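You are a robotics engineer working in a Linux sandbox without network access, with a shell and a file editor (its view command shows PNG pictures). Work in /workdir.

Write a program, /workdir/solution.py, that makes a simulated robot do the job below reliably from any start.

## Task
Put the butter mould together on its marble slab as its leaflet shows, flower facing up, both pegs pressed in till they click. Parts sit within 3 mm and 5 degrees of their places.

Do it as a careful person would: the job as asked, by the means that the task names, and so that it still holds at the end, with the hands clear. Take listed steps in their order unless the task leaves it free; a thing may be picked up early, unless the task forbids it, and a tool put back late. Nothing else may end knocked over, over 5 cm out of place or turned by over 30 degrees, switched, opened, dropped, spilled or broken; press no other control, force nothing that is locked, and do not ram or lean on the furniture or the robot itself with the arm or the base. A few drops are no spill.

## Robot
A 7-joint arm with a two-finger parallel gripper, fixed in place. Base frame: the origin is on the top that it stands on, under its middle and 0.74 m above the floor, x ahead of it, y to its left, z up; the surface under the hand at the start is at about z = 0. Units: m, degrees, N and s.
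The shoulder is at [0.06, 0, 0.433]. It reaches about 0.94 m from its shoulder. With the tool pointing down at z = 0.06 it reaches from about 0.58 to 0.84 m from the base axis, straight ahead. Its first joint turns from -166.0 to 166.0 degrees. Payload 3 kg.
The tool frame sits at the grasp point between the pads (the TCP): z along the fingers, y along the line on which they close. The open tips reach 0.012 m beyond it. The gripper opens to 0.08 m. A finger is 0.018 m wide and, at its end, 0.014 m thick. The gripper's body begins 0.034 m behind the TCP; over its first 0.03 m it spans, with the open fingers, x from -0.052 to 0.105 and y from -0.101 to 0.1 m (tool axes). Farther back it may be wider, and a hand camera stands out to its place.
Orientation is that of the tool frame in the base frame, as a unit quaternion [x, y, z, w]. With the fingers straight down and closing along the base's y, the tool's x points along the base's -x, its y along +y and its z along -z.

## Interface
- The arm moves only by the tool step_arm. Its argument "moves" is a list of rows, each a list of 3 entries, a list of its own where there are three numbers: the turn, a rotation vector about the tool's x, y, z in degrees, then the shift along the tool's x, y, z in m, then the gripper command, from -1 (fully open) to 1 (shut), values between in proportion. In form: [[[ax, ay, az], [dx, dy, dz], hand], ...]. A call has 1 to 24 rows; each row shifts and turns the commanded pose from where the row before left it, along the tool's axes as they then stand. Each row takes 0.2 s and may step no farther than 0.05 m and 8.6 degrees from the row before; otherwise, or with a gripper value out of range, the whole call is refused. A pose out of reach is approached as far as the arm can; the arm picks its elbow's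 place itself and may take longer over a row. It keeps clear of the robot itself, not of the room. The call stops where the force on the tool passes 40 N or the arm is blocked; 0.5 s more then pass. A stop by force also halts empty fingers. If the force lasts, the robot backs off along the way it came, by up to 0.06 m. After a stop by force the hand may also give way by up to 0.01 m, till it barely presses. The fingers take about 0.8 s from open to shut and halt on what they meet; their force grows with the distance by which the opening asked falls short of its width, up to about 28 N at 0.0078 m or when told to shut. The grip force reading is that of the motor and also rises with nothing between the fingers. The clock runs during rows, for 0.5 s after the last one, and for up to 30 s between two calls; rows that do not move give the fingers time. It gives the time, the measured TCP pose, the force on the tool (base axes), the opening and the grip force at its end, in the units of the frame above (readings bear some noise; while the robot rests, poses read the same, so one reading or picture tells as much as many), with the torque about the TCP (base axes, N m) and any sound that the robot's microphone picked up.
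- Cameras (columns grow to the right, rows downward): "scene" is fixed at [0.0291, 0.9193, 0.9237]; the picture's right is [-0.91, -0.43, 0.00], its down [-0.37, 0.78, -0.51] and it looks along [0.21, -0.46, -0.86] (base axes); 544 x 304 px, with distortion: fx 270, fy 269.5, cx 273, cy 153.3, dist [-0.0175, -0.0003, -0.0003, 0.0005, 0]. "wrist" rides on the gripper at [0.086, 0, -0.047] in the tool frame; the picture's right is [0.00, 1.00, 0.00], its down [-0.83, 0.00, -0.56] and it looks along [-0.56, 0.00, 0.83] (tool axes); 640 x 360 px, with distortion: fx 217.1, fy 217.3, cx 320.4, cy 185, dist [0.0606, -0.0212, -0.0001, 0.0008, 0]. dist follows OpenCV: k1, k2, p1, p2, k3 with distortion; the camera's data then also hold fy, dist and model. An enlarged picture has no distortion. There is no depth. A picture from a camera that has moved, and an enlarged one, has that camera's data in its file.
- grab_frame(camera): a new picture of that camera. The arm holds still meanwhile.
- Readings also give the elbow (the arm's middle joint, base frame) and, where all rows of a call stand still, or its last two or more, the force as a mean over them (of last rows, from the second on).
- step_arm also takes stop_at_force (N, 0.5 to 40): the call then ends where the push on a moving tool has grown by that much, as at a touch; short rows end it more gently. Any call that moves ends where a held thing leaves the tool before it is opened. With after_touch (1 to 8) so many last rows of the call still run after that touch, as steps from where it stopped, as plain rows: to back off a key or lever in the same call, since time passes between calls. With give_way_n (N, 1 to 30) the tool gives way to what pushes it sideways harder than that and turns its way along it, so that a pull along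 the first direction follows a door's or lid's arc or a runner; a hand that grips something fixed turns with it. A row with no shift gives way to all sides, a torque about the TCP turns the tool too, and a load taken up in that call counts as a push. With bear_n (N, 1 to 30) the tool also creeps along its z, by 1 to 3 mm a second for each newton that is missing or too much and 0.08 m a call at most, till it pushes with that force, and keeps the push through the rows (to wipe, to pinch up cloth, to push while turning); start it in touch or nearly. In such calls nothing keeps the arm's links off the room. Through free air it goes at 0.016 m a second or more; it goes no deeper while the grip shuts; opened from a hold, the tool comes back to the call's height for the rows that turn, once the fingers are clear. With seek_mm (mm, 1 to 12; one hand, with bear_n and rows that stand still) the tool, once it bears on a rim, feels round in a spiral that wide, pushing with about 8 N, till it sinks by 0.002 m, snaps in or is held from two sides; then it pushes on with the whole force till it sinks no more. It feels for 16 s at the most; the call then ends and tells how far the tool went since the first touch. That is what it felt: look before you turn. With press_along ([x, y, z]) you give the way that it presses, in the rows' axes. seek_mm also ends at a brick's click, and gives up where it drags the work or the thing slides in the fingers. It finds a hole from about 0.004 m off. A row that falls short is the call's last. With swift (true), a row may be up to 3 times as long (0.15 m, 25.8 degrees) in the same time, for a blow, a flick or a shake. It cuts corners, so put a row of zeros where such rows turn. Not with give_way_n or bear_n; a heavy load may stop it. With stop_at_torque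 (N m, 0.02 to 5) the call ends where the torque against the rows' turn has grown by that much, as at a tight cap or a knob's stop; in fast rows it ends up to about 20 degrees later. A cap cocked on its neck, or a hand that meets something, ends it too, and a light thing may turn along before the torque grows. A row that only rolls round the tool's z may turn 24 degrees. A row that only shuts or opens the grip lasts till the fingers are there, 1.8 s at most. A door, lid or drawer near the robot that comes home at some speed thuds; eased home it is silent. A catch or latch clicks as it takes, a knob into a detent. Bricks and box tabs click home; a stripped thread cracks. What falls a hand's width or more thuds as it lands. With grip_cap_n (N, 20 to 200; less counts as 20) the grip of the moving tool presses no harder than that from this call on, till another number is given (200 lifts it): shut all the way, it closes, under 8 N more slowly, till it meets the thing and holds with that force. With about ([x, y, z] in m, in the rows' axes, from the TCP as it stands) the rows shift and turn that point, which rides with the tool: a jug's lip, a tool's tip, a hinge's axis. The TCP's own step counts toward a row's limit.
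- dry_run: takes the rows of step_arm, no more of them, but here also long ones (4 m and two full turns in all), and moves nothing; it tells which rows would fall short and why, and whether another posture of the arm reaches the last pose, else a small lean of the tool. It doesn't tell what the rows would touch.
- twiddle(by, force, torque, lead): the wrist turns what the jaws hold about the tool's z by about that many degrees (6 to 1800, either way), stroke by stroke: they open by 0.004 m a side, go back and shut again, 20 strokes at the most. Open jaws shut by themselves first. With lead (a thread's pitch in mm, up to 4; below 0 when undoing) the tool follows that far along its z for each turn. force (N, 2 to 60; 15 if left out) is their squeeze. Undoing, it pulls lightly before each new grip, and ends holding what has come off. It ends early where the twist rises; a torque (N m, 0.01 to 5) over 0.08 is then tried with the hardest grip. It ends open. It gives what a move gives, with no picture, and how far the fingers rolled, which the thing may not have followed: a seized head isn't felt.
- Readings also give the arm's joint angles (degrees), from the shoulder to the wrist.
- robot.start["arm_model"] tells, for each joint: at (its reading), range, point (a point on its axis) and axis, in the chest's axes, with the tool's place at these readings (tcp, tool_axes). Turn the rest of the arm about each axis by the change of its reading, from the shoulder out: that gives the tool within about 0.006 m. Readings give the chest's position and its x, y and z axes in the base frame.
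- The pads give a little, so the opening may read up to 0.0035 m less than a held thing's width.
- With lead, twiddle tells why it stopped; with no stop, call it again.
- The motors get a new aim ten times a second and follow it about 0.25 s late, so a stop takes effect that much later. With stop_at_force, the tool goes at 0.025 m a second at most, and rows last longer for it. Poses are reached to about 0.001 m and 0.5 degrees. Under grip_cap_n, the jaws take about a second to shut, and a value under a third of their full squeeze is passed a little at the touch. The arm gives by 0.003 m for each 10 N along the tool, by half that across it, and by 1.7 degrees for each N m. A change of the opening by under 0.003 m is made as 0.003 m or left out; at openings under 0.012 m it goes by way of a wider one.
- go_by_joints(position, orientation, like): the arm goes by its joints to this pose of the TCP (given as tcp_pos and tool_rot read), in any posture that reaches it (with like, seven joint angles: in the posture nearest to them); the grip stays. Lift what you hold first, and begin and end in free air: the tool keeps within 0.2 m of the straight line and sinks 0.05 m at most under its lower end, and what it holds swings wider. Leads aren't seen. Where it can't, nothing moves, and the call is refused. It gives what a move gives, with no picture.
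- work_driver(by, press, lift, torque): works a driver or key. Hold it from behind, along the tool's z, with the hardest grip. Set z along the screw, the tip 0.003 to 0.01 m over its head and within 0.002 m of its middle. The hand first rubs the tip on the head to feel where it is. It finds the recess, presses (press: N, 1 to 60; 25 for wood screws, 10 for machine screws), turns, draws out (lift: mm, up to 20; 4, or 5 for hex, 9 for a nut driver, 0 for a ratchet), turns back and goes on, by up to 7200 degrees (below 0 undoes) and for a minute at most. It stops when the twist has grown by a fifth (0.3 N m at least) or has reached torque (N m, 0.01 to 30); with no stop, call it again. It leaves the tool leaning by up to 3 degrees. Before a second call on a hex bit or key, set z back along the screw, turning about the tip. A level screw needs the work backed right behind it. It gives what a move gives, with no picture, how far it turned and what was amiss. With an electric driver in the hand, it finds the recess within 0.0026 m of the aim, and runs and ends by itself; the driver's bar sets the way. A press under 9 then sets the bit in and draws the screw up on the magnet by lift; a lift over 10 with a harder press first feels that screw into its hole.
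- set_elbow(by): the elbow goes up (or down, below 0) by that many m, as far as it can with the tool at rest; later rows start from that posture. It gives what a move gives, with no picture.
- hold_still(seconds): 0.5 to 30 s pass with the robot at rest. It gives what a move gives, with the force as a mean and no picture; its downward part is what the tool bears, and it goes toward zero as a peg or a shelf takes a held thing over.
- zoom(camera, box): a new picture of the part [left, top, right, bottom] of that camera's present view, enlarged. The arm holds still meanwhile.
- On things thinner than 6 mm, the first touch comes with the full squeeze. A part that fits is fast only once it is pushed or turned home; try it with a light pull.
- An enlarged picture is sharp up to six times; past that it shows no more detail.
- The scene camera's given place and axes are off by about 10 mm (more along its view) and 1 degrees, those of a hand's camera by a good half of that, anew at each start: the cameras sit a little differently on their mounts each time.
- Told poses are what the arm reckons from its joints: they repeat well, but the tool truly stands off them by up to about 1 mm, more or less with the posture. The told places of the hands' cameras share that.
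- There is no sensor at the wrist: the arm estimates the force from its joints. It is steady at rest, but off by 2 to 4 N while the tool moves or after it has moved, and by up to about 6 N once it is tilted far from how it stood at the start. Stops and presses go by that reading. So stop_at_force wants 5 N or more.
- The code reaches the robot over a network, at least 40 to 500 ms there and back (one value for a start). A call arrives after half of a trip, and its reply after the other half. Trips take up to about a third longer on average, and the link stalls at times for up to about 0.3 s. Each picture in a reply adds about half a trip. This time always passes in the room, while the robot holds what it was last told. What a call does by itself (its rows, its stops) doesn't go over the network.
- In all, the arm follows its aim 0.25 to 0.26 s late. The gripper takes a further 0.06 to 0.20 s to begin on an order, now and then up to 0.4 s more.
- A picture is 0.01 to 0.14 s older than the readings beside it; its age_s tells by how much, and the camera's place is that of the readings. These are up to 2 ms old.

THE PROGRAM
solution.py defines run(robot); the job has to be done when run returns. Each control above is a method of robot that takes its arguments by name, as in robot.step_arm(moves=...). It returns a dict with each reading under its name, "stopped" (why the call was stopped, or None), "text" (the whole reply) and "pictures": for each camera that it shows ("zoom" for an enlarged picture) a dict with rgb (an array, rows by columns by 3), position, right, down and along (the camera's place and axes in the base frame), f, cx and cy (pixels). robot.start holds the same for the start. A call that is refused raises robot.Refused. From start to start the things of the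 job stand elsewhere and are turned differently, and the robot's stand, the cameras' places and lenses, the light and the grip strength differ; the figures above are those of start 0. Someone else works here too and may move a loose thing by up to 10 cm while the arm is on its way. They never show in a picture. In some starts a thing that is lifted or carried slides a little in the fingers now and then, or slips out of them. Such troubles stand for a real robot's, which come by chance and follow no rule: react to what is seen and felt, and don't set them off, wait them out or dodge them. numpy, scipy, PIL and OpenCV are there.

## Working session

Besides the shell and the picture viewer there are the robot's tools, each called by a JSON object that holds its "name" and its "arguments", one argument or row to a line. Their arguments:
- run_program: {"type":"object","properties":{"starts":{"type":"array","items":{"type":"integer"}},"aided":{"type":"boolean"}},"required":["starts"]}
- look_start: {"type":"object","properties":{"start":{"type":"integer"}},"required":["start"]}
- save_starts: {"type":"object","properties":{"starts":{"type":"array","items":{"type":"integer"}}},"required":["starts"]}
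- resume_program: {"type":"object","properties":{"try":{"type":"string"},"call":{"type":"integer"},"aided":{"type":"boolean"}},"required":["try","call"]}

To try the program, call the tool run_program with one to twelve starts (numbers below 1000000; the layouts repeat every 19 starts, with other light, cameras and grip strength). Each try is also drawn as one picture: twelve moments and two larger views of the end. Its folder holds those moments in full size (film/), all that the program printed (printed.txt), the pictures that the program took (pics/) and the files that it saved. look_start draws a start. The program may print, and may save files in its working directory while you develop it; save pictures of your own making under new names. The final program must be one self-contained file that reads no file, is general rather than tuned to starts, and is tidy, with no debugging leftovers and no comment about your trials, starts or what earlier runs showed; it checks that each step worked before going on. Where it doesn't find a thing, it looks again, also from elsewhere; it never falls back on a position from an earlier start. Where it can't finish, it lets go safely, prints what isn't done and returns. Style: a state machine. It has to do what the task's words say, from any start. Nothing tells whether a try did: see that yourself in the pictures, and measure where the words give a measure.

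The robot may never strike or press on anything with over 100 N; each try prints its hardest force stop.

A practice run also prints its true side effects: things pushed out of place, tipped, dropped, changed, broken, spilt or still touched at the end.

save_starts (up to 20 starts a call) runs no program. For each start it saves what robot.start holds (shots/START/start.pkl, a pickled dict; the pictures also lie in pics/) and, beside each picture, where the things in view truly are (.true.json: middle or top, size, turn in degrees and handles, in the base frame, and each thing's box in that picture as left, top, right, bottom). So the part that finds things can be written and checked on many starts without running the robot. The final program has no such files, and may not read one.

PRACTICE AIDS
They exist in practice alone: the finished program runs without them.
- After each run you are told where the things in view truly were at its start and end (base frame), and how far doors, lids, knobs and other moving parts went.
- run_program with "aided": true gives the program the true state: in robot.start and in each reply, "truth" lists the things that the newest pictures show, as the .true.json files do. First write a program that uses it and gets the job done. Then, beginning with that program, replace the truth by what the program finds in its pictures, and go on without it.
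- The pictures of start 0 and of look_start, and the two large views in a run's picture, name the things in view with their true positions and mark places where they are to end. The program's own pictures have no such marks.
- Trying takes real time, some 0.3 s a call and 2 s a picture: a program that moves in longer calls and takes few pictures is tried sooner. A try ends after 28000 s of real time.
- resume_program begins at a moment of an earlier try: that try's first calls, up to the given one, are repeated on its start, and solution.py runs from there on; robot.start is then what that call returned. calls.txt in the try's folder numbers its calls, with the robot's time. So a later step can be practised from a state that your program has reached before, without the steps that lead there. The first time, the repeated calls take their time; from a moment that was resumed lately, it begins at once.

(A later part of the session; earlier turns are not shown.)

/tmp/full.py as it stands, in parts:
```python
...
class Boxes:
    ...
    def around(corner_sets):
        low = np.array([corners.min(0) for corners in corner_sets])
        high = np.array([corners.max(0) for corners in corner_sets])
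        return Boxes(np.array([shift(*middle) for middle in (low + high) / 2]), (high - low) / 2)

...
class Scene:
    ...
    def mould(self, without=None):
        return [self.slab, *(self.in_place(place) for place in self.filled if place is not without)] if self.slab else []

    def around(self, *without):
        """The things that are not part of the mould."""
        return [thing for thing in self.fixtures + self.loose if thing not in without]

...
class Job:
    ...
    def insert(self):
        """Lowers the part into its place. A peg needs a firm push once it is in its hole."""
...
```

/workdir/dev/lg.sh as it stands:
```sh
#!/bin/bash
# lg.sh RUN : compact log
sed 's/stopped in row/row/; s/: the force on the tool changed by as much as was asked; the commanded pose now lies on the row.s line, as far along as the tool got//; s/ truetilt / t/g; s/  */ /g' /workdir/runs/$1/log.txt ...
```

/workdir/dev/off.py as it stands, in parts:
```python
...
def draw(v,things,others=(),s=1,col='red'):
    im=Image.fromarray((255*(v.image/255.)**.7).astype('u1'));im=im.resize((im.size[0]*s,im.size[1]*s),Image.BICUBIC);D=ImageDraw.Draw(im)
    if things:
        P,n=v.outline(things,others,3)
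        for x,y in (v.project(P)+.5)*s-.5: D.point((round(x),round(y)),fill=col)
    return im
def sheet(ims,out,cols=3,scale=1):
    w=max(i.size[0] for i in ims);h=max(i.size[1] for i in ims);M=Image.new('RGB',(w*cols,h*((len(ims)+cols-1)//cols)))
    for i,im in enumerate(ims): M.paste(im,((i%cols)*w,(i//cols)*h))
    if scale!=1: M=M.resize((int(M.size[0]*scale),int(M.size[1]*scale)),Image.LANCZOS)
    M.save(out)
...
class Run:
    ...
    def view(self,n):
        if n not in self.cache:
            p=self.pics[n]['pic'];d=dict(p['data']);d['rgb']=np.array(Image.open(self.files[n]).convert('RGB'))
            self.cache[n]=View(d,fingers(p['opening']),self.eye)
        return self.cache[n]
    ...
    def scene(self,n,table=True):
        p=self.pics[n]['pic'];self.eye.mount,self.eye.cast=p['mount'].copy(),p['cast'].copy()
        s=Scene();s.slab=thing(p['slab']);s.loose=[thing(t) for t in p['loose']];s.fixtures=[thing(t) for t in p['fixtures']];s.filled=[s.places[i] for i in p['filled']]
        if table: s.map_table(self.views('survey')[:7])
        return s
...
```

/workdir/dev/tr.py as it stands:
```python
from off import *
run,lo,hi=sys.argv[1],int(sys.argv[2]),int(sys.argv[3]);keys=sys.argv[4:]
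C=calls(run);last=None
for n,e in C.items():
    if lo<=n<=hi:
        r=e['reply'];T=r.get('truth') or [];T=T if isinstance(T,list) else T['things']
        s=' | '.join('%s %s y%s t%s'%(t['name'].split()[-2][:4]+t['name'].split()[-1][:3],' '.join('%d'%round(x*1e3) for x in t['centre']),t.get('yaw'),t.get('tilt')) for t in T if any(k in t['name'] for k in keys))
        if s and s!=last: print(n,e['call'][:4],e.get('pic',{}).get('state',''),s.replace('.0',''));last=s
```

```bash
cd /workdir && cat src/e_route.py src/f_scene.py
```

```text
# --------------------------------------------------------------------------------------- routes

MARGIN = 20.
EASY_LOW, EASY_HIGH = np.array([(-150, -40, -40, 45, -140, 0, -195), (150, 80, 40, 167, 140, 140, 105)])


def arm_clearance(joints, hand, obstacles):
    links = zip((FOREARM_BOXES, WRIST_BOXES, hand), link_frames(joints)[-3:])
    return np.min([boxes.clearance(frames, obstacles) for boxes, frames in links], 0)


def lifted(pose, joints, hand, obstacles, room):
    """The lowest pose straight above this one at which the hand has so much room, with its posture."""
    path, costs = glide(joints[None], 11 * GLIDE_STEP * Z)
    easy = np.isfinite(costs[:, 0]) | np.isinf(awkwardness(joints[None]))
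    path = [joints, *path[:easy.cumprod().sum(), 0]]
    rises = GLIDE_STEP * np.arange(len(path))
    poses = np.array([shift(z=rise) @ pose for rise in rises])
    best = (hand.clearance(poses, obstacles, room + 1) - rises / 20).argmax()
    return poses[best], path[best]


def hops(corners, strides):
    """The postures on the way through some, such that no joint turns by more than its stride at a time."""
    return np.concatenate([np.linspace(a, b, 1 + math.ceil((np.abs(b - a) / strides).max()))[1:]
                           for a, b in itertools.pairwise(corners)])


def postures_above(joints, low, high, random):
    """Postures near a given one, within limits, that raise the hand by various heights without swinging it much."""
    tool, chosen = link_frames(joints[None])[-1][0], [joints]
    for rise in range(25, 250, 25):
        tries = np.clip(chosen[-1] + random.normal(0, 4, (500, 7)), low, high)
        tools = link_frames(tries)[-1]
        misses = (np.linalg.norm(tools[:, :3, 3] - tool[:3, 3] - rise * Z, axis=1) + .2 * np.abs(tries - joints).sum(1)
                  + 50 * np.linalg.norm(tools[:, :3, :3] - tool[:3, :3], axis=(1, 2)))
        chosen.append(tries[misses.argmin()])
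    return np.array(chosen)


def route(first, last, hand, obstacles, random):
    """The postures of a short, low and clear way from one posture of the arm to another.

    It is the shortest path through postures strewn round the direct way. A leg is checked only when it is
    needed, and the postures at the ends of a blocked leg become less attractive.
    """
    ends = np.array([first, last])
    tips, at_ends = link_frames(ends)[-1][:, :3, 3], arm_clearance(ends, hand, obstacles)
    least = np.minimum(at_ends - 1.5, at_ends * .45)

    def clear(joints):
        away = np.linalg.norm(link_frames(joints)[-1][:, None, :3, 3] - tips, axis=2)
        return arm_clearance(joints, hand, obstacles) >= np.minimum(MARGIN, (least + .1 * away).min(1))

    @cache
    def passable(a, b):
        return clear(hops(nodes[[a, b]], 2.5)).all()

    low, high = np.minimum(EASY_LOW, ends.min(0)), np.maximum(EASY_HIGH, ends.max(0))
    above = [postures_above(end, low, high, random) for end in ends]
    shares = random.uniform(0, 1, (160, 1))
    strewn = (1 - shares) * random.choice(above[0], 160) + shares * random.choice(above[1], 160)
    strewn += random.uniform(0, 1.5, (160, 1)) * random.normal((0, -8, 0, 0, 0, 0, 0), (10, 12, 5, 14, 10, 14, 14), (160, 7))
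    strewn = np.concatenate([above[0][1:], above[1][1:], np.clip(strewn, low, high)])
    nodes = np.concatenate([ends, strewn[clear(strewn)]])
    heights = link_frames(nodes)[-1][:, 2, 3]
    costs = np.linalg.norm((nodes[:, None] - nodes) * (1, 1.5, 1, 1.5, .7, .7, .5), axis=2) + 12 + (heights[:, None] + heights) / 25
    for _ in range(400):
        before, way = dijkstra(costs, indices=1, return_predecessors=True)[1], [0]
        while before[way[-1]] >= 0:
            way.append(before[way[-1]])
        if way[-1] != 1:
            break
        blocked = [(a, b) for a, b in itertools.pairwise(way) if not passable(min(a, b), max(a, b))]
        if not blocked:
            return hops(nodes[way], (60, 45, 60, 45, 70, 70, 150))
        for a, b in blocked:
            costs[a, b] = costs[b, a] = np.inf
            costs[[a, b]] += 12 * (np.array([[a], [b]]) > 1)
    raise NoWay('there is no clear way for the arm')


def viewpoints(target, distances, joints, hand, obstacles, random):
    """Poses from which the hand's camera sees a place from different sides, one for each distance."""
    chosen, sights = [], []
    for distance in distances:
        poses = []
        for yaw, pitch in itertools.product(np.arange(0, 360, 30) + random.uniform(0, 30), (0, 15, 30)):
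            camera = hand_pose((0, 0, 0), yaw, pitch) @ CAMERA_IN_TOOL
            poses.append(hand_pose(target - distance * camera[:3, 2] - camera[:3, 3], yaw, pitch))
        choices = []
        for pose, room in zip(poses, hand.clearance(np.array(poses), obstacles, 40)):
            there, cost = posture(pose) if room >= 40 else (None, np.inf)
            if cost < 2.5 and arm_clearance(there, hand, obstacles)[0] > MARGIN:
                sight = np.append((pose @ CAMERA_IN_TOOL)[:3, 2], .35 * pose[:3, 1])
                novelty = min((np.linalg.norm(sight - other) for other in sights), default=0)
                choices.append((min(novelty, .8) - .2 * cost - np.abs(there - joints).max() / 500 + random.uniform(0, .1), there, pose, sight))
        if choices:
            _, joints, pose, sight = max(choices, key=lambda choice: choice[0])
            chosen.append(pose)
            sights.append(sight)
    return chosen


# ---------------------------------------------------------------------------------------- scene

def overview(views, colour, cell, height):
    """The hull of a colour over all that the arm can reach."""
    return Hull(views, colour, (-300, -950, 4), (1000, 950, height), cell)


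def upright(shape):
    return [shift(z=6 * bool(shape.pinches)) @ shape.stances[0]]


def lying(shape):
    return [shift(z=height) @ stance for stance in shape.stances for height in (3, 22, 96)]


def leaning(shape):
    poses = [spin(angle * towards(side)) @ stance for stance in shape.stances for side in range(0, 360, 90) for angle in (15, 35)]
    return [shift(z=6 - carry(pose, shape.corners)[:, 2].min()) @ pose for pose in poses]


class Scene:
    """What is known about the table and the things on it. The places of the mould are in the slab's frame."""

    def __init__(self):
        self.places = [Thing(shape, seat) for shape, seats in STEPS for seat in seats]
        self.slab, self.filled, self.unpressed, self.loose, self.fixtures = None, [], [], [], []
        self.unknown = Boxes.around([block(1200, 1200, (0, 280))])
        self.ground = self.table = self.bare = None

    @property
    def empty(self):
        return [place for place in self.places if place not in self.filled]

    @property
    def missing(self):
        """The shapes of the parts that have not been found."""
        shapes = [place.shape for place in self.empty]
        for part in self.loose:
            with suppress(ValueError):
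                shapes.remove(part.shape)
        return shapes

    def in_place(self, place):
        return Thing(place.shape, self.slab.pose @ place.pose)

    @property
    def next_places(self):
        """The empty places of the present step of the leaflet."""
        return [place for place in self.empty if place.shape is self.empty[0].shape]

    @property
    def litter(self):
        """The loose parts that lie on the slab."""
        room = Boxes.around([block(100, 42, (24, 200))])
        return [part for part in self.loose if room.clearance(self.slab.pose[None], part.boxes)[0] < 0]

    def covers(self, part):
        """The loose parts that are in the way as a part is lifted."""
        way = np.array([shift(z=rise) @ part.pose for rise in (10, 20, 35)])
        return [other for other in self.loose if other is not part and part.shape.boxes.clearance(way, other.boxes).min() < -3]

    def uncovered(self, parts):
        """Those parts that lie free, or else those that have to go first to free them."""
        for _ in STEPS:
            free = [part for part in parts if not self.covers(part)]
            if free:
                return free
            parts = self.covers(parts[0])
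        return parts

    def rests_on(self, upper, lower):
        """Whether the part of one place keeps that of another from being taken out."""
        later = self.places.index(upper) > self.places.index(lower) and upper.shape is not lower.shape
        return later and (lower.shape not in (YOKE, PEG) or apart(upper.pose, lower.pose)[0] < 60)

    def locked(self, place):
        """Whether a peg that has clicked holds the part of a place fast."""
        return any(other.shape is PEG and other not in self.unpressed and (other is place or self.rests_on(other, place))
                   for other in self.filled)

    def vacate(self, place):
        """Takes a place as empty, and all that rests on its part as loose."""
        upper = [other for other in self.filled if self.rests_on(other, place)]
        self.loose += map(self.in_place, upper)
        self.filled, self.unpressed = ([other for other in places if other not in (place, *upper)]
                                       for places in (self.filled, self.unpressed))

    def mould(self, without=None):
        return [self.slab, *(self.in_place(place) for place in self.filled if place is not without)] if self.slab else []

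    def around(self, *without):
        """The things that are not part of the mould."""
        return [thing for thing in self.fixtures + self.loose if thing not in without]

    def things(self, *without):
        return self.mould() + self.around(*without)

    def obstacles(self, *without):
        return sum((thing.boxes for thing in self.things(*without)), FIXED + self.unknown)

    def count(self, shape):
        return sum(thing.shape is shape for thing in self.fixtures)

    def find_slab(self, views):
        """Finds the slab with what is on it in wide pictures, each taken alone, as the camera's mount may not be known yet."""
        guesses = overview(views, 'white', 8, 60).guesses(SLAB, upright(SLAB), 5)
        fits = []
        for pose in (guess @ half for guess in guesses for half in SLAB.symmetries[:1 + bool(self.filled)]):
            mould = [Thing(SLAB, pose), *(Thing(place.shape, pose @ place.pose) for place in self.filled)]
            fits += [(pose, locate(mould, [view], [], shift(*mould[0].centre), np.array([12, 12, 7, .6, .6, 5])))
                     for view in views if view.shows(view.project(mould[0].centre), 30)]
        fits = [(pose, fit) for pose, fit in fits if fit.support > .55]
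        if not fits:
            raise SlabLost('the slab was not found')
        pose, fit = max(fits, key=lambda pair: pair[1].evidence)
        self.slab = Thing(SLAB, fit.motion @ pose)

    def find_fixtures(self, views):
        for shape, number, cell, height in ((LEAFLET, 1, 16, 320), (TRAY, 2, 6, 9)):
            if self.count(shape) < number:
                hull = overview(views, shape.colour, cell, height)
                for thing in self.fixtures:
                    hull.remove(thing)
                self.fixtures += recognise([shape] * (number - self.count(shape)), hull, views, self.things(), upright)

    def map_table(self, views):
        """Finds the table's top, the bare part of it, and what stands on it besides the known things."""
        green, blue = (overview(views, colour, 10, 5) for colour in ('green', 'blue'))
        self.ground, self.bare = green.points[:, :, 0], green.filled[..., 0] > .7
        _, patches, sizes, _ = cv2.connectedComponentsWithStats(cv2.morphologyEx(self.bare.astype(np.uint8), cv2.MORPH_OPEN, np.ones((5, 5))))
        areas = sizes[:, cv2.CC_STAT_AREA] * (np.arange(len(sizes)) > 0)
        points = np.concatenate([self.ground[areas[patches] > areas.max() / 10],
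                                 *(carry(thing.pose, thing.shape.corners) for thing in self.things())])
        middle, size, yaw = cv2.minAreaRect(points[:, :2].astype(np.float32))
        self.table = shift(*middle) @ spin(yaw * Z), np.array(size) / 2
        odd = self.on_table(self.ground, 0) & ((green.share + blue.share < .3) & (green.seeing > 1))[..., 0]
        odd = cv2.morphologyEx(odd.astype(np.uint8), cv2.MORPH_OPEN, np.ones((5, 5)))[::3, ::3] > 0
        height = 120 if self.count(LEAFLET) else 280
        cells = np.array([shift(x, y, height / 2) for x, y, _ in self.ground[::3, ::3][odd]]).reshape(-1, 4, 4)
        self.unknown = Boxes(cells, np.tile((20, 20, height / 2), (len(cells), 1)))
        self.explain()

    def room_at(self, points, *without):
        """How far places on the table are from the known things and the robot's stand."""
        known = sum((thing.boxes for thing in self.things(*without)), STAND)
        posts = np.array([shift(*point[:2]) for point in points]).reshape(-1, 4, 4)
        return Boxes.around([block(1, 1, (1, 120))]).clearance(posts, known, 160)

    def explain(self):
        """Drops those unknown obstacles that have turned out to be known things."""
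        still = self.room_at(self.unknown.poses[:, :3, 3]) > 45
        self.unknown = Boxes(self.unknown.poses[still], self.unknown.halves[still])

    def on_table(self, points, inset):
        pose, half = self.table
        return (np.abs(carry(inverse(pose), points)[..., :2]) < half - inset).all(-1)

    def stray_wood(self, hull, margin):
        """Leaves in a hull only what is over the table and is none of the known things."""
        hull.filled *= self.on_table(hull.points, 2 * margin)
        for thing in self.things():
            if thing.shape.colour != 'blue':
                hull.remove(thing, margin if thing.shape is not LEAFLET else 15)
        return hull

    def wood_spots(self, views):
        """The places where the pictures show wood that is not accounted for, those near the slab first."""
        hull = self.stray_wood(overview(views, 'wood', 10, 35), 12)
        amount = cv2.GaussianBlur(hull.filled.max(2), (0, 0), 6)
        spots = hull.points[:, :, -1][(amount == cv2.dilate(amount, np.ones((21, 21)))) & (amount > .006)]
        return sorted(spots, key=lambda spot: np.linalg.norm(spot - self.slab.centre))

    def find_parts(self, views, spot, thorough):
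        """Finds anew the parts round a spot. Where there are too many of a kind, those that fit best are kept."""
        self.loose = [part for part in self.loose if np.linalg.norm((part.centre - spot)[:2]) > 170]
        hull = self.stray_wood(Hull(views, 'wood', (*spot[:2] - 240, 2), (*spot[:2] + 240, 150), 4), 3)
        wanted = [place.shape for place in self.empty]
        for rests in (upright, lying, leaning)[:3 if thorough else 1]:
            found = recognise(wanted if rests is upright else self.missing, hull, views, self.things(), rests)
            for part in found:
                part.pose = settled(part, views, self.things() + [other for other in found if other is not part]).pose
                stand = {PEG: HOLDER, LONG_BOARD: RAILS, SHORT_BOARD: RAILS}.get(part.shape)
                if stand and slant(part.pose[:3, 2]) < 5 and abs(part.pose[2, 3] - 8) < 3 and not self.filled:
                    self.fixtures.append(Thing(stand, part.pose.copy()))
            parts = sorted(self.loose + found, key=lambda part: -part.support)
            self.loose = [part for shape in dict.fromkeys(wanted)
                          for part in [part for part in parts if part.shape is shape][:wanted.count(shape)]]
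        self.explain()

    def free_spots(self, part):
        """A few bare places, well within reach, where a part may be put down."""
        points = self.ground[::2, ::2][self.bare[::2, ::2]] * (1, 1, 0)
        room = cv2.distanceTransform(self.bare.astype(np.uint8), cv2.DIST_L2, 5)[::2, ::2][self.bare[::2, ::2]] * 10
        room = np.minimum(room + 20, self.room_at(points, part))
        merit = (room - .5 * np.abs(np.linalg.norm((points - SHOULDER)[:, :2], axis=1) - 480)
                 - .1 * np.linalg.norm(points - part.centre, axis=1))
        merit[room < 45 + part.shape.size.max() / 4] = -np.inf
        spots = []
        while len(spots) < 3 and merit.max(initial=-np.inf) > -np.inf:
            spots.append(points[merit.argmax()])
            merit[np.linalg.norm(points - spots[-1], axis=1) < 130] = -np.inf
        return spots
```

```bash
cd /workdir && cat src/g_plan.py; cat dev/sub.py dev/off.py; ls runs | tail -30; df -h /workdir | tail -1
```

```text
# --------------------------------------------------------------------------------------- grasps

STAND_OFF = 65.
TAKING_SPARE, LEAVING_SPARE = 22., 9.


def hand_boxes(opening):
    return PALM + fingers(min(opening, FULL_OPENING))


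@dataclass
class Holds:
    """Ways of holding a part: the tool's poses in the part's frame, the widths there and how insecure each is."""
    poses: np.ndarray
    widths: np.ndarray
    costs: np.ndarray

    def with_another(self, pose, width):
        return Holds(np.append(self.poses, [pose], 0), np.append(self.widths, width), np.append(self.costs, 0))


@cache
def holds_of(shape):
    def depths(poses, points):
        return shape.depth(points @ poses[:, :3, :3].transpose(0, 2, 1) + poses[:, None, :3, 3])

    kept = []
    for pinch in shape.pinches:
        along = X if abs(pinch.axis[2]) > .5 else Z
        frame = np.eye(4)
        frame[:3, :3] = np.column_stack([np.cross(pinch.axis, along), pinch.axis, along])
        poses = np.array([shift(*place) @ frame @ spin(angle * Y) @ spin(roll * Z)
                          for place in pinch.places for angle in range(0, 360, 10) for roll in (0, 180)])
        poses = poses[PALM.clearance(poses, shape.boxes) > 4]
        inner = min(pinch.width + LEAVING_SPARE, FULL_OPENING) / 2
        poses = poses[depths(poses, grid((-9, 0, 9), both_ways(inner), range(12, -60, -8))).min(1) > .5]
        pads = [grid(np.linspace(-8, 8, 7), [side], np.linspace(-7, 11, 10)) for side in both_ways(pinch.width / 2 - 1.5)]
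        contact = np.min([ramp(depths(poses, pad), 1, -1).mean(1) for pad in pads], 0)
        contact /= contact.max()
        kept += [(pose, pinch.width, 2.5 * (1 - share) ** 2) for pose, share in zip(poses, contact) if share > .17]
    return Holds(*map(np.array, zip(*kept)))


def hand_costs(part, holds, obstacles, spare):
    """How awkward each way of holding a part is where it stands; infinite where the hand has no room."""
    tools = part.pose @ holds.poses
    tilt, slope = np.degrees(np.arccos(np.clip(-tools[:, 2, 2], -1, 1))), np.degrees(np.arcsin(np.clip(tools[:, 2, 1], -1, 1)))
    lever = np.linalg.norm((tools[:, :3, 3] - part.centre)[:, :2], axis=1)
    costs = holds.costs / 2 + (tilt / 45) ** 2 + (slope / 20) ** 2 + (lever / 60) ** 2 * (.2 + part.shape.volume / 1e5)
    costs[(tilt > 92) | (np.abs(slope) > 50)] = np.inf
    for width in np.unique(holds.widths):
        for boxes, least, ample in ((fingers(min(width + spare, FULL_OPENING)), .9, 3), (PALM, 2.5, 14)):
            for back in (0, STAND_OFF / 2):
                index = np.flatnonzero((holds.widths == width) & np.isfinite(costs))
                gap = boxes.clearance(tools[index] @ shift(z=-back), obstacles, ample)
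                costs[index] += np.where(gap < least, np.inf, .4 * ramp(gap, ample, least))
    return costs


def ways_off(tool, rise):
    """The two ways by which the hand comes to a part or leaves it: straight up, and back along the fingers."""
    return [rise * Z, -STAND_OFF * tool[:3, 2]]


def arm_cost(tool, ways, obstacles):
    """How awkward it is for the arm to take a pose of the tool and to follow some straight ways from it."""
    joints, cost = posture(tool, ways)
    if np.isinf(cost):
        return cost
    forearm, wrist, _ = link_frames(joints)[-3:]
    gap = min(FOREARM_BOXES.clearance(forearm, obstacles).min(), WRIST_BOXES.clearance(wrist, obstacles).min())
    return np.inf if gap < 5 else cost + ramp(gap, 25, 5)


@dataclass
class Goal:
    """Where a part is let go: its pose, and the place in the mould that it then drops into, by so much."""
    pose: np.ndarray
    place: Thing = None
    drop: float = 0.

    @property
    def hover(self):
        """How far above it the part is still clear."""
        return self.place.shape.hover - self.drop if self.place else 15.


@dataclass
class Transfer:
    part: Thing
    hold: np.ndarray
    width: float
    goal: Goal
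    cost: float


def plan_transfer(part, goals, rests, obstacles, shunned, held=None):
    """The first leg of the easiest way to bring a part to a goal, if need be by way of rests on the table.

    The cost of the arm's posture is taken as middling until a promising way needs it. None if there is no way.
    """
    shape, middling, regrip = part.shape, .7, 3.
    holds = holds_of(shape).with_another(held.hold, held.width) if held else holds_of(shape)
    stops = [Goal(part.pose), *goals, *rests]
    costs = np.array([hand_costs(Thing(shape, stop.pose), holds, obstacles, LEAVING_SPARE if stop.place else TAKING_SPARE)
                      for stop in stops]) + middling
    checked = np.zeros(costs.shape, bool)
    for stop, row in zip(stops, costs):
        if stop.place:
            lenses = (shift(z=stop.hover) @ stop.pose @ holds.poses @ CAMERA_IN_TOOL)[:, :3, 3]
            foot = stop.pose[:3, 3] + (10 - stop.drop) * Z
            row += stop.drop / 6 + apart(part.pose, stop.pose)[1] / 180
            row[np.isfinite(row)] += hidden(lenses[np.isfinite(row)], foot, [obstacles.planes()])
    if held:
        costs[0, :-1], costs[0, -1], checked[0, -1] = np.inf, 0, True
    ends, possible = np.arange(1, 1 + len(goals)), np.isfinite(costs)
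    tools = np.concatenate([stop.pose @ holds.poses[row] for stop, row in zip(stops, possible)])
    for _ in range(1500):
        values = np.full(len(stops), np.inf)
        values[ends] = 0
        for _ in range(4 if rests else 1):
            onward = (costs + values[:, None]).min(0)
            values[1 + len(goals):] = regrip + (costs[1 + len(goals):] + onward).min(1)
        if not np.isfinite((costs[0] + onward).min()):
            break
        steps, here = [], 0
        while here not in ends:
            hold = (costs[here] + onward).argmin()
            steps += [(here, hold), (here := (costs[:, hold] + values).argmin(), hold)]
        unchecked = [step for step in steps if not checked[step]]
        if not unchecked:
            there, hold = steps[1]
            return Transfer(part, holds.poses[hold], holds.widths[hold], stops[there], sum(costs[step] for step in steps))
        for stop, hold in unchecked:
            tool = stops[stop].pose @ holds.poses[hold]
            failures = sum(max(apart(tool, other)) < 17 for other in shunned)
            rise = max(50, stops[stop].hover + 15)
            alike = np.isfinite(costs) & ~checked
            alike[alike] = np.abs(tools[alike[possible]] - tool).max((1, 2)) < .01
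            costs[alike] += arm_cost(tool, ways_off(tool, rise), obstacles) - middling + 2.5 * failures
            checked |= alike
    return None


def seat_goals(scene, places):
    return [Goal(shift(z=drop) @ scene.slab.pose @ place.pose @ symmetry, place, drop)
            for place in places for symmetry in place.shape.symmetries for drop in place.shape.drops]


def rest_goals(scene, part, stances):
    return [Goal(shift(*spot) @ spin((azimuth(spot) + yaw) * Z) @ stance)
            for spot in scene.free_spots(part) for stance in stances for yaw in range(0, 360, 45)]


def fingertips_on(point, obstacles, way=0 * Z):
    """The easiest pose of the tool in which the shut fingertips bear on a point from above and can go a way; or None."""
    tools = np.array([hand_pose(point, yaw, pitch) @ shift(9 * np.sign(pitch), 0, -12)
                      for yaw in range(0, 360, 15) for pitch in both_ways(0, 10, 20, 30, 45)])
    for start in (shift(z=30), np.eye(4), shift(*way)):
        tools = tools[(PALM.clearance(start @ tools, obstacles) > 6) & (fingers(0).clearance(start @ tools, obstacles) > -5)]
    costs = [arm_cost(tool, [40 * Z, way], obstacles) + slant(-tool[:3, 2]) / 8 for tool in tools]
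    return tools[np.argmin(costs)] if np.isfinite(costs).any() else None


def plan_drag(part, goals, obstacles, shunned):
    """How to drag a part that lies flat, by the fingertips, to where it can be taken. None if there is no way."""
    heights = carry(part.pose, part.shape.corners)[:, 2]
    spots = [np.append((part.centre + along * part.pose[:3, 0])[:2], heights.max())
             for along in part.shape.size[0] * np.array([0, .2, -.2, .35, -.35])]
    spots = [spot for spot in spots if part.shape.depth(carry(inverse(part.pose), spot)) < 2 and np.ptp(heights) < 30]
    drags = []
    for way in (length * towards(angle) for length in (40, 60, 85) for angle in range(0, 360, 20) if spots):
        path = np.array([shift(*share * way + 4 * Z) @ part.pose for share in (.25, .5, .75, 1)])
        moved = Thing(part.shape, shift(*way) @ part.pose)
        then = part.shape.boxes.clearance(path, obstacles).min() > 1 and plan_transfer(moved, goals, [], obstacles, shunned)
        if then:
            drags.append((then.cost + np.linalg.norm(way) / 150, way, moved))
    for (cost, way, moved), spot in itertools.product(sorted(drags, key=lambda drag: drag[0])[:4], spots):
        tool = fingertips_on(spot, obstacles, way)
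        if tool is not None:
            return Transfer(part, inverse(part.pose) @ tool, 0, Goal(moved.pose), cost)
    return None
import os; os.chdir('/workdir')
def sub(f,a,b,n=1):
    s=open(f).read(); assert s.count(a)>=1,(f,a); open(f,'w').write(s.replace(a,b) if n==0 else s.replace(a,b,n))
import sys,pickle,glob,json,time,os
src=''.join(open(f).read() for f in sorted(glob.glob('/workdir/src/*.py')))
open('/tmp/full.py','w').write(src); sys.path.insert(0,'/tmp')
from full import *
from PIL import Image,ImageDraw
np.set_printoptions(precision=2,suppress=True,linewidth=200)
NAMES={'grooved marble slab':SLAB,'long mould board':LONG_BOARD,'short mould board':SHORT_BOARD,'walnut yoke':YOKE,'carved flower print':PRINT,'butter plunger':PLUNGER,'boxwood peg':PEG,'butter mould leaflet':LEAFLET,'mould parts board':TRAY,'mould board rack':TRAY}
def truth_things(L):
    out=[]
    for t in L:
        if t['name'] in NAMES:
            s=NAMES[t['name']]; yaw=t.get('yaw',0)+(90 if s is YOKE else 180 if s is LONG_BOARD else 0)
            out.append(Thing(s,shift(t['centre'][0]*1e3,t['centre'][1]*1e3,t['foot_top_z'][0]*1e3)@spin(yaw*Z)))
    return out
def truth(n): return truth_things(json.load(open(f'/workdir/shots/{n%19}/pics/000_scene.true.json'))['things'])
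def survey(d):
    log,T=pickle.load(open(d+'/survey.pkl','rb'))
    e=Eye()
    return [(tag,View(p,fingers(w),e)) for tag,p,w,q in log]
def draw(v,things,others=(),s=1,col='red'):
    im=Image.fromarray((255*(v.image/255.)**.7).astype('u1'));im=im.resize((im.size[0]*s,im.size[1]*s),Image.BICUBIC);D=ImageDraw.Draw(im)
    if things:
        P,n=v.outline(things,others,3)
        for x,y in (v.project(P)+.5)*s-.5: D.point((round(x),round(y)),fill=col)
    return im
def sheet(ims,out,cols=3,scale=1):
    w=max(i.size[0] for i in ims);h=max(i.size[1] for i in ims);M=Image.new('RGB',(w*cols,h*((len(ims)+cols-1)//cols)))
    for i,im in enumerate(ims): M.paste(im,((i%cols)*w,(i//cols)*h))
    if scale!=1: M=M.resize((int(M.size[0]*scale),int(M.size[1]*scale)),Image.LANCZOS)
    M.save(out)
def classes(v):
    c={k:v.colour(k)[0] for k in ('wood','white','green','blue')}; a=np.stack([np.maximum(c['wood'],c['white']),np.maximum(c['green']*.6,c['white']),np.maximum(c['blue'],c['white'])],2)*(.4+.6*v.unblocked[...,None])
    return Image.fromarray((255*a).astype('u1'))
def desc(p): return '%.1f %.1f %.1f yaw %.1f tilt %.1f'%(*p[:3,3],heading(p[:3,0]),slant(p[:3,2]))

E6=Eye();E6.mount=twisted(np.array([3.5,0,11.5,-.06,.5,.08]))
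def old(name,e=E6):
    p=pickle.load(open('/workdir/runs/'+name+'.pkl','rb'));p['rgb']=np.array(Image.open('/workdir/runs/'+name+'.png').convert('RGB'))
    return View(p,fingers(p.get('w',80)),e)
def crop(v,things,others,P,s,size=(440,440)):
    u=v.project(np.array(P,float));x0,y0=int(u[0]-size[0]/s/2),int(u[1]-size[1]/s/2)
    return draw(v,things,others,s).crop((x0*s,y0*s,x0*s+size[0],y0*s+size[1]))
def wire(im,v,boxes,s=1,col='yellow'):
    D=ImageDraw.Draw(im);C=grid((-1,1),(-1,1),(-1,1))
    for p,h in zip(boxes.poses,boxes.halves):
        for a,b in itertools.combinations(C,2):
            if (a!=b).sum()==1:
                u=v.project(carry(p,np.linspace(a*h,b*h,30)))
                for c,d in zip(u,u[1:]):
                    if min(*c,*d)>-3000: D.line([*((c+.5)*s),*((d+.5)*s)],fill=col)
    return im


SHAPES={s.name:s for s in NAMES.values()};SHAPES.update({'rails':RAILS,'peg holder':HOLDER})
def thing(p): return None if p is None else Thing(SHAPES[p[0]],p[1].copy())
class Run:
    def __init__(self,name):
        self.dir='/workdir/runs/'+name if '/' not in name else name
        self.log=pickle.load(open(self.dir+'/log.pkl','rb'));self.pics={e['n']:e for e in self.log if 'pic' in e};self.eye=Eye();self.cache={}
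        F=sorted((f for f in glob.glob(self.dir.replace('/runs/','/data/')+'/*.png') if not os.path.basename(f).startswith('000')),key=lambda f:int(os.path.basename(f).split('_')[0]));F=F[len(F)-len(self.pics):];self.files=dict(zip(self.pics,F))
        self.start=int(name.split('start')[1])
    def view(self,n):
        if n not in self.cache:
            p=self.pics[n]['pic'];d=dict(p['data']);d['rgb']=np.array(Image.open(self.files[n]).convert('RGB'))
            self.cache[n]=View(d,fingers(p['opening']),self.eye)
        return self.cache[n]
    def numbers(self,state=None,lo=0,hi=1e9): return [n for n,e in self.pics.items() if lo<=n<=hi and state in (None,e['pic']['state'])]
    def views(self,*a,**k): return [self.view(n) for n in self.numbers(*a,**k)]
    def scene(self,n,table=True):
        p=self.pics[n]['pic'];self.eye.mount,self.eye.cast=p['mount'].copy(),p['cast'].copy()
        s=Scene();s.slab=thing(p['slab']);s.loose=[thing(t) for t in p['loose']];s.fixtures=[thing(t) for t in p['fixtures']];s.filled=[s.places[i] for i in p['filled']]
        if table: s.map_table(self.views('survey')[:7])
        return s
    def truth(self,n):
        T=self.pics[n]['reply'].get('truth') or [];return truth_things(T if isinstance(T,list) else T['things'])
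def err(t,T):
    c=[misfit(t.shape,t.pose,u.pose) for u in T if u.shape is t.shape]
    return '%.1f/%.1f'%min(c) if c else '?'
import io,zlib
CLASSES={c.__name__:c for c in (Thing,Scene,Eye,Boxes,Transfer,Goal)}
def thaw(data):
    class U(pickle.Unpickler):
        def persistent_load(self,n): return SHAPES.get(n) or CLASSES[n]
    return U(io.BytesIO(zlib.decompress(data))).load()
def state(run,n):
    S=pickle.load(open(f'/workdir/runs/{run}/states.pkl','rb'));n=max(k for k in S if k<=n);a,b=thaw(S[n][1])
    j=Job.__new__(Job);vars(j).update(a);j.arm=Arm.__new__(Arm);vars(j.arm).update(b);return j
def calls(run): return {e['n']:e for e in pickle.load(open(f'/workdir/runs/{run}/log.pkl','rb'))}
def P(r,off=0):
    p=shift(*(np.multiply(r['tcp_pos'],1e3)+off));p[:3,:3]=Rotation.from_quat(r['tool_rot']).as_matrix();return p
021_start6
022_start7
023_start10
023_start14
023_start6
023_start7
024_start0
024_start11
024_start13
024_start15
024_start16
024_start18
024_start2
024_start3
024_start4
024_start5
024_start8
024_start9
025_start1
025_start12
025_start13
025_start15
025_start17
025_start18
025_start20
025_start22
025_start26
025_start37
025_start5
025_start9
/dev/vda        252G  4.6G   77G   6% /
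```

```bash
cd /workdir && cat dev/sm.sh dev/keep.sh; grep -n -E "^(BRING|ALIGN|INSERT|RELEASE|VERIFY|INSPECT)|!!|sup" runs/025_start20/log.txt | cut -c1-220 | head -40
```

```text
#!/bin/bash
# sm.sh RUN FROM TO [width]: log between call numbers, without listings
/workdir/dev/lg.sh $1 400 | awk -v a=$2 -v b=$3 '/^[A-Z_]+ #/{n=substr($2,2)+0} n>=a&&n<=b' | sed 's/ real=[0-9]*//; s/ slab [-0-9. ]*yaw [-0-9.]* tilt [0-9.]*//; s/heard=None //; s/step_arm stopped=//; s/\. / /g; s/\.\]/]/g' | grep -v '^\(RELEASE\|VERIFY\|CHOOSE\|BRING\|GRIP\)' | cut -c1-${4:-170}
#!/bin/bash
# keep.sh 024 : copy pictures of a batch out of runs/
cd /workdir; mkdir -p data
for d in runs/$1_*; do n=$(basename $d); mkdir -p data/$n; [ -d $d/pics ] && cp $d/pics/*.png data/$n/; done; du -sh data
40:BRING #50 t=154 real=764
70:BRING #84 t=253 real=1226
71:ALIGN #91 t=265 real=1301
72:   #93 sup 0.80 0.82 off [ 3.2 -0.2 33.4] [ 0.1 -0.3 -0.1] hold [29.9  0.1 17.1] 10.1 slab 252.8 134.1 -0.1 yaw 93.3 tilt 0.1 [err [-0.3 -0.9  0.3] 0 truetilt 0] [err [-0.3  1.2 -0.1] 0 truetilt 0]
73:   #96 sup 0.78 0.85 off [ 1.8  0.2 14.1] [ 0.1 -0.7 -0.2] hold [30.   0.2 16.7] 10.6 slab 252.6 135.6 -0.2 yaw 93.3 tilt 0.2 [err [-0.2 -0.9 -0.1] 0 truetilt 0] [err [-0.4  2.7 -0.2] 0 truetilt 0]
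74:   #99 sup 0.79 0.84 off [ 0.8 -0.6 13.9] [-0.2 -0.3 -0.2] hold [30.   0.2 16.7] 10.6 slab 252.5 136.2 -0.3 yaw 93.3 tilt 0.2 [err [-0.1 -0.5 -0.4] 0 truetilt 0] [err [-0.5  3.2 -0.3] 0 truetilt 0]
76:INSERT #99 t=274 real=1379
78:RELEASE #100 t=280 real=1400
79:VERIFY #102 t=283 real=1417
80:   !! check flower print [-0.3  0.6  2.6] 2.2 0.82 182 124
87:BRING #111 t=299 real=1491
88:ALIGN #114 t=302 real=1516
89:   #116 sup 0.85 0.63 off [-3.4 -0.5 45.1] [-0.2 -0.5 -0.2] hold [-0.7 -0.  65.5] 19.7 slab 253.0 131.5 0.2 yaw 93.3 tilt 0.1 [err [ 0.1 -1.6 -0.7] 0 truetilt 1] [err [ 0.  -1.5  0.2] 0 truetilt 0]
90:   #119 sup 0.87 0.60 off [-0.4  0.2 26.7] [ 0.1  0.1 -0.1] hold [-0.7 -0.1 65.3] 19.8 slab 253.1 131.6 -0.0 yaw 93.4 tilt 0.1 [err [-0.  -1.2 -0.3] 0 truetilt 0] [err [ 0.1 -1.4 -0. ] 0 truetilt 0]
91:INSERT #119 t=308 real=1570
94:RELEASE #120 t=314 real=1603
95:VERIFY #122 t=317 real=1622
96:   !! check long board [ 0.1 -0.5  0. ] 0.3 0.68 77 75
103:BRING #129 t=330 real=1679
106:ALIGN #135 t=339 real=1746
107:   #137 sup 0.86 0.75 off [ 1.  -0.5 46.3] [ 0.  -0.4 -0.1] hold [ 0.5  0.1 65.5] 10.2 slab 253.4 131.3 -0.4 yaw 93.3 tilt 0.3 [err [ 0.6 -1.2 -0.3] 0 truetilt 1] [err [ 0.4 -1.8 -0.4] 0 truetilt 0]
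108:   #140 sup 0.87 0.74 off [-0.  -0.6 26. ] [-0.2 -0.1  0.3] hold [ 0.6  0.1 65.5] 10.3 slab 253.3 130.9 -0.4 yaw 93.3 tilt 0.2 [err [ 0.6 -2.2 -0.5] -0 truetilt 0] [err [ 0.2 -2.1 -0.4] 0 truetilt 0]
109:INSERT #140 t=345 real=1810
112:RELEASE #141 t=351 real=1846
113:VERIFY #143 t=354 real=1868
114:   !! check long board [ 0.2 -0.2  0.3] 0.3 0.71 81 80
121:BRING #152 t=372 real=1965
122:ALIGN #156 t=376 real=1999
123:   #158 sup 0.88 0.70 off [ 0.6 -1.1 94.5] [-0.2 -1.   0.1] hold [ 0.1 -0.  57.8] 20.3 slab 252.4 131.7 0.3 yaw 93.3 tilt 0.2 [err [-0.3 -1.6 -0.1] 0 truetilt 0] [err [-0.6 -1.3  0.3] 0 truetilt 0]
124:   #161 sup 0.92 0.71 off [-0.2 -0.4 76.4] [ 0.1 -0.3  0.2] hold [ 0.1 -0.  57.7] 20.4 slab 252.2 131.7 0.1 yaw 93.2 tilt 0.2 [err [-0.1 -0.9  0.5] 0 truetilt 0] [err [-0.7 -1.3  0.1] 0 truetilt 0]
125:INSERT #161 t=381 real=2050
129:ALIGN #164 t=393 real=2147
130:   #166 sup 0.92 0.74 off [-0.3 -0.4 79.7] [-0.1  0.2  0. ] hold [ 0.2 -0.  57.6] 20.5 slab 252.4 131.8 -0.0 yaw 93.3 tilt 0.0 [err [-0.1 -0.6  0.6] 0 truetilt 1] [err [-0.6 -1.2 -0. ] 0 truetilt 0]
131:INSERT #166 t=393 real=2164
135:ALIGN #169 t=405 real=2267
136:   #171 sup 0.89 0.71 off [ 0.  -1.1 79.5] [ 0.1 -0.4  0. ] hold [ 0.  -0.  57.8] 20.7 slab 252.6 131.7 -0.1 yaw 93.4 tilt 0.1 [err [-0.3 -0.6  0.4] 0 truetilt 0] [err [-0.4 -1.3 -0.1] 0 truetilt 0]
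137:   #174 sup 0.89 0.73 off [-0.5 -0.7 75.5] [-0.1  0.  -0.1] hold [-0.   0.  57.8] 20.7 slab 252.7 131.9 0.1 yaw 93.4 tilt 0.1 [err [-0.5 -1.  -0.3] 0 truetilt 0] [err [-0.3 -1.1  0.1] 0 truetilt 0]
138:INSERT #174 t=410 real=2324
141:   !! insert: the short board does not go into its place
142:INSPECT #177 t=421 real=2415
```

```bash
cd /workdir && grep -n -E "^(INSERT|RELEASE|VERIFY|INSPECT)|!!|plan|ends|stopped=[^N]" runs/025_start15/log.txt | cut -c1-200 | head -120
```

```text
32:   plan flower print cost 3.2 hold [-15.    0.   17.5] tilt 10 w 54 drop 2 seat q [-89.  40.  -0. 163. -24. -17.  68.] [-36.  34.   6. 161.  12.  -5.   4.]
40:   #60 step_arm stopped=stopped in row 4: the held thing left the tool; the commanded pose is now the measured one heard=None f=[-2.9, -0.3, 0.8] tcp=[ 302.9 -141.9   53.2] w=9.8 q=[-37.  30.   7. 
41:   !! align: the part slipped out of the fingers
56:   plan flower print cost 2.8 hold [-30.    0.   19.5] tilt 0 w 54 drop 0 seat q [ -40.   38.   12.  162.   23.  -20. -184.] [ -39.   38.   12.  161.   23.  -20. -184.]
66:INSERT #83 t=199 real=1000
67:   #84 step_arm stopped=stopped in row 6: the force on the tool changed by as much as was asked; the commanded pose now lies on the row's line, as far along as the tool got heard=None f=[-1.5, 0.5,
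68:   ends [0.3 0.1 0.3] q [ -39.   38.   12.  161.   24.  -20. -185.]
69:RELEASE #84 t=204 real=1021
70:VERIFY #86 t=207 real=1034
71:   !! check flower print [0.2 0.7 0.4] 0.3 0.93 244 246
73:   plan long board cost 1.4 hold [ 0.  0. 66.] tilt 10 w 12 drop 0.0 seat q [ 13.  33.  -2. 136. -10.  21. -14.] [-32.  23.   9. 165.  14.   1.  10.]
83:INSERT #103 t=232 real=1181
84:   #104 step_arm stopped=stopped in row 9: the force on the tool changed by as much as was asked; the commanded pose now lies on the row's line, as far along as the tool got heard=None f=[-2.3, 0.3
85:   ends [ 0.2  0.4 -0.4] q [-32.  23.  10. 165.  16.   1.   9.]
86:RELEASE #104 t=237 real=1210
87:VERIFY #106 t=241 real=1224
88:   !! check long board [0.2 0.7 0. ] 0.8 0.72 88 80
90:   plan long board cost 1.9 hold [-15.   0.  66.] tilt 11 w 12 drop 0.0 seat q [   6.   36.   -1.  129.  -22.   23. -188.] [ -42.   23.    4.  166.    3.    1. -174.]
92:   !! approach: the long board is not where it was
105:   plan long board cost 1.8 hold [-15.   0.  66.] tilt 10 w 12 drop 0.0 seat q [  8.  36.  -2. 128.  -9.  25. -20.] [-40.  23.   4. 166.  11.   1.   0.]
111:   #124 step_arm stopped=stopped in row 3: the held thing left the tool; the commanded pose is now the measured one heard=None f=[-1.0, 1.2, 0.4] tcp=[546.5  44.7 117.9] w=0.0 q=[  6.  29.   0. 13
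112:   !! bring: the part slipped out of the fingers
125:   plan long board cost 1.8 hold [-15.   0.  66.] tilt 10 w 12 drop 0.0 seat q [  7.  36.  -2. 128.  -9.  25. -20.] [-40.  23.   4. 166.  11.   1.   0.]
138:INSERT #155 t=349 real=1812
139:   #156 step_arm stopped=stopped in row 10: the force on the tool changed by as much as was asked; the commanded pose now lies on the row's line, as far along as the tool got heard=None f=[-1.3, 0
140:   ends [-0.4 -0.4  0.4] q [-41.  23.   5. 166.  10.   2.   0.]
141:RELEASE #156 t=354 real=1850
142:VERIFY #158 t=358 real=1872
143:   !! check long board [-0.3  0.1  0. ] 0.1 0.74 85 85
145:   plan short board cost 0.8 hold [ 0.  0. 58.] tilt 0 w 10 drop 0.0 seat q [ 20.  36.   0. 135.  -1.   9. -14.] [-33.  26.   0. 163.  -0.  -9. -76.]
154:INSERT #174 t=379 real=2025
155:   #176 step_arm stopped=stopped in row 2: the force on the tool changed by as much as was asked; the commanded pose now lies on the row's line, as far along as the tool got heard=None f=[-1.1, 1.
156:   ends [-0.7  0.1  1.6] q [-30.  26.  -2. 162.  -2.  -8. -74.]
157:RELEASE #176 t=388 real=2097
158:VERIFY #178 t=392 real=2120
159:   !! check short board [-1.9 -1.   1.1] 1.3 0.83 78 65
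161:   plan short board cost 2.8 hold [10.  0. 58.] tilt 10 w 10 drop 0.0 seat q [  13.   34.   -1.  155.  -13.  -19. -190.] [ -80.   34.   26.  158. -146.    8. -134.]
171:INSERT #195 t=415 real=2293
172:   ends [-0.6 -0.1  0.3] q [ -85.   35.   29.  159. -144.    9. -140.]
173:RELEASE #197 t=424 real=2369
174:VERIFY #199 t=427 real=2387
175:   !! check short board [-0.5 -2.6  1.2] 1.8 0.78 69 63
177:   plan yoke cost 2.6 hold [ 0.  0. 33.] tilt 4 w 18 drop 3.5 seat q [-99.  35.   5. 153.   7.  -5. -56.] [-34.  20.   0. 162.   2.  -1. -78.]
187:INSERT #219 t=455 real=2579
188:   ends [-0.6  0.1  2.2] q [-32.  20.  -1. 162.   1.  -2. -77.]
189:RELEASE #220 t=460 real=2615
190:VERIFY #222 t=464 real=2638
191:   !! check yoke [ 0.9 -0.1  0.3] 1.3 0.66 36 16
193:   plan yoke cost 6.1 hold [15.  0. 31.] tilt 10 w 18 drop 5.5 seat q [-100.   41.    2.  162.  -15.  -28.  -40.] [  9.  25.  -2. 158. 137.  -7.   6.]
204:INSERT #243 t=493 real=2849
205:   ends [-0.5 -0.2  1.9] q [  6.  25.   0. 158. 136.  -8.   8.]
206:RELEASE #244 t=498 real=2880
207:VERIFY #246 t=502 real=2899
208:   !! check yoke [-0.3 -0.   1.6] 0.5 0.67 37 24
210:   plan peg cost 2.5 hold [ 0.  0. 89.] tilt 1 w 18 drop 9 seat q [ -82.   26.   -2.  148.   -1.    5. -142.] [ -33.   19.   -1.  162.   -0.   -1. -106.]
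219:   #264 step_arm stopped=stopped in row 4: the force on the tool changed by as much as was asked; the commanded pose now lies on the row's line, as far along as the tool got heard=None f=[-1.6, 0.
222:INSERT #267 t=545 real=3173
223:   #268 step_arm stopped=stopped in row 3: the force on the tool changed by as much as was asked; the commanded pose now lies on the row's line, as far along as the tool got heard=None f=[-2.2, -0
224:   ends [-0.7  0.1 85.6] q [ -38.   -2.    4.  166.   -4.   16. -103.]
227:   #273 step_arm stopped=stopped in row 1: the force on the tool changed by as much as was asked; the commanded pose now lies on the row's line, as far along as the tool got heard=None f=[0.2, 0.2
229:INSERT #276 t=555 real=3261
230:   #277 step_arm stopped=stopped in row 2: the force on the tool changed by as much as was asked; the commanded pose now lies on the row's line, as far along as the tool got heard=None f=[0.4, 0.7
231:   ends [-0.8 -0.1 84.3] q [ -38.   -2.    4.  166.   -4.   15. -104.]
234:INSERT #281 t=560 real=3299
235:   #282 step_arm stopped=stopped in row 3: the force on the tool changed by as much as was asked; the commanded pose now lies on the row's line, as far along as the tool got heard=None f=[-0.5, 1.
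236:   !! insert: the peg does not go into its place
237:INSPECT #283 t=566 real=3317
238:   !! check yoke [-0.6 -1.3  2.2] 3.2 0.79 94 -4
239:   !! check yoke [ 1.2 -0.5  2.4] 4.3 0.69 84 -18
240:   !! inspect: a yoke is not in its place
242:   plan peg cost 0.1 hold [-0.4 -0.4 88.8] tilt 0 w 18 drop 0.0 rest 380.0 330.0 0.0 yaw 45.9 tilt 0.0 q [ -70.  -15.   44.  167.   25.   26. -186.] [ 47.  31.  -1. 141.  -4.   9. -56.]
245:   #295 step_arm stopped=stopped in row 13: the force on the tool changed by as much as was asked; the commanded pose now lies on the row's line, as far along as the tool got heard=None f=[-1.9, 1
255:   !! make_room: there is no way to take the yoke
270:   plan plunger cost 0.4 hold [ 0.  0. 80.] tilt 0 w 26 drop 0.0 rest -60.0 -470.0 0.0 yaw 75.7 tilt 0.0 q [-57.  25.  -0. 162.  -1.  -7. -40.] [-104.   34.   -0.  135.    0.   11.    0.]
278:   #345 step_arm stopped=stopped in row 13: the force on the tool changed by as much as was asked; the commanded pose now lies on the row's line, as far along as the tool got heard=None f=[-1.4, 0
281:   plan yoke cost 3.9 hold [22.9 -3.7 42.8] tilt 20 w 0 drop 0.0 rest 310.9 -235.4 23.6 yaw 133.4 tilt 1.1 q [-67.  29.  24. 157.  82.   8.  -8.] [-40.  28.  -0. 150.  76.  20.   4.]
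284:   !! approach: the yoke is not where it was
```

```bash
cd /workdir && cp -r src bak/src_025b && sed -n 146,176p runs/025_start15/log.txt | cut -c1-230; python dev/tr.py 025_start15 150 260 long 2>&1 | cut -c1-220 | head -40
cat > /tmp/t1.py <<'E'
import sys; sys.path.insert(0,'/workdir/dev')
from off import *
R=Run('025_start15')
ims=[]
for n in (174,178,195,199,219,222):
    s=R.scene(n,False); v=R.view(n); ims.append(draw(v,s.mould(),s.around()))
sheet(ims,'/tmp/a.png',2)
E
python /tmp/t1.py
```

```text
APPROACH #159 t=358 real=1877
      short board 510.4 166.1 7.8 yaw 35.1 tilt 0.3 [err [-1.4  0.2 -0.2] 0 truetilt 0]
GRIP #162 t=364 real=1909
   width 9.9 q [ 19.  36.   1. 135.  -2.   9. -13.]
BRING #165 t=370 real=1936
ALIGN #169 t=375 real=1969
   #171 sup 0.87 0.79 off [ 1.1  0.9 95.4] [ 0.1 -0.9 -0.1] hold [-0.4  0.2 57.8] 0.9 slab 291.8 -130.3 -0.5 yaw 133.3 tilt 0.3 [err [-0.8  1.3 -0.4] 0 truetilt 1] [err [-1.2  0.6 -0.5] 0 truetilt 0]
   #174 sup 0.83 0.81 off [ 0.1  0.4 76.4] [-0.3 -0.2 -0.1] hold [-0.4  0.2 57.8] 0.9 slab 291.8 -130.7 -0.6 yaw 133.3 tilt 0.3 [err [-0.8  0.6 -0.5] 0 truetilt 0] [err [-1.1  0.3 -0.6] 0 truetilt 0]
INSERT #174 t=379 real=2025
   #176 step_arm stopped=stopped in row 2: the force on the tool changed by as much as was asked; the commanded pose now lies on the row's line, as far along as the tool got heard=None f=[-1.1, 1.2, 0.2] tcp=[ 332.9 -175.9   82.4]
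   ends [-0.7  0.1  1.6] q [-30.  26.  -2. 162.  -2.  -8. -74.]
RELEASE #176 t=388 real=2097
VERIFY #178 t=392 real=2120
   !! check short board [-1.9 -1.   1.1] 1.3 0.83 78 65
CHOOSE #179 t=392 real=2125
   plan short board cost 2.8 hold [10.  0. 58.] tilt 10 w 10 drop 0.0 seat q [  13.   34.   -1.  155.  -13.  -19. -190.] [ -80.   34.   26.  158. -146.    8. -134.]
APPROACH #179 t=392 real=2126
   #181 posture off [   6.6   19.1    3.1  162.   -17.   -10.4 -188.6] [   8.5   19.3   -2.1  160.6  -31.4   -9.8 -177. ]
      short board 421.3 104.8 9.0 yaw 35.1 tilt 0.6 [err [-0.9  1.5  1. ] 0 truetilt 0]
GRIP #182 t=399 real=2161
   width 9.9 q [  17.   35.   -8.  154.  -28.  -20. -178.]
BRING #185 t=405 real=2190
ALIGN #190 t=411 real=2240
   #192 sup 0.89 0.61 off [-2.2 -0.5 94.2] [-0.   1.2 -0.1] hold [10.  -0.2 59.3] 11.1 slab 291.4 -129.8 0.0 yaw 133.2 tilt 0.2 [err [-1.1  1.1  0.4] 0 truetilt 1] [err [-1.5  1.1  0. ] 0 truetilt 0]
   #195 sup 0.90 0.64 off [-0.4  0.3 76. ] [-0.   0.2  0. ] hold [10.  -0.2 59.3] 11.2 slab 291.7 -129.7 0.1 yaw 133.2 tilt 0.2 [err [-0.6  1.6  0.3] 0 truetilt 0] [err [-1.3  1.2  0.1] 0 truetilt 0]
INSERT #195 t=415 real=2293
   ends [-0.6 -0.1  0.3] q [ -85.   35.   29.  159. -144.    9. -140.]
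RELEASE #197 t=424 real=2369
VERIFY #199 t=427 real=2387
   !! check short board [-0.5 -2.6  1.2] 1.8 0.78 69 63
CHOOSE #200 t=427 real=2392
150 step  moulboa 318 -109 55 y133 t0 | moulboa 269 -154 80 y-47 t2
153 step  moulboa 318 -109 55 y133 t0 | moulboa 268 -155 81 y-46 t1
156 step  moulboa 318 -109 55 y133 t0 | moulboa 268 -155 55 y-47 t0
175 step  moulboa 317 -108 55 y133 t0 | moulboa 265 -158 55 y-47 t7
176 step  moulboa 317 -108 55 y133 t0 | moulboa 264 -158 55 y-47 t8
220 step  moulboa 316 -109 55 y133 t2 | moulboa 264 -158 55 y-47 t9
221 step  moulboa 317 -108 55 y133 t0 | moulboa 265 -157 55 y-47 t7
244 step  moulboa 317 -108 55 y133 t1 | moulboa 264 -158 55 y-47 t9
245 step  moulboa 317 -108 55 y133 t0 | moulboa 264 -158 55 y-47 t8Traceback (most recent call last):
  File "/tmp/t1.py", line 6, in <module>
    s=R.scene(n,False); v=R.view(n); ims.append(draw(v,s.mould(),s.around()))
  File "/workdir/dev/off.py", line 70, in scene
    p=self.pics[n]['pic'];self.eye.mount,self.eye.cast=p['mount'].copy(),p['cast'].copy()
      ~~~~~~~~~^^^
KeyError: 178
```

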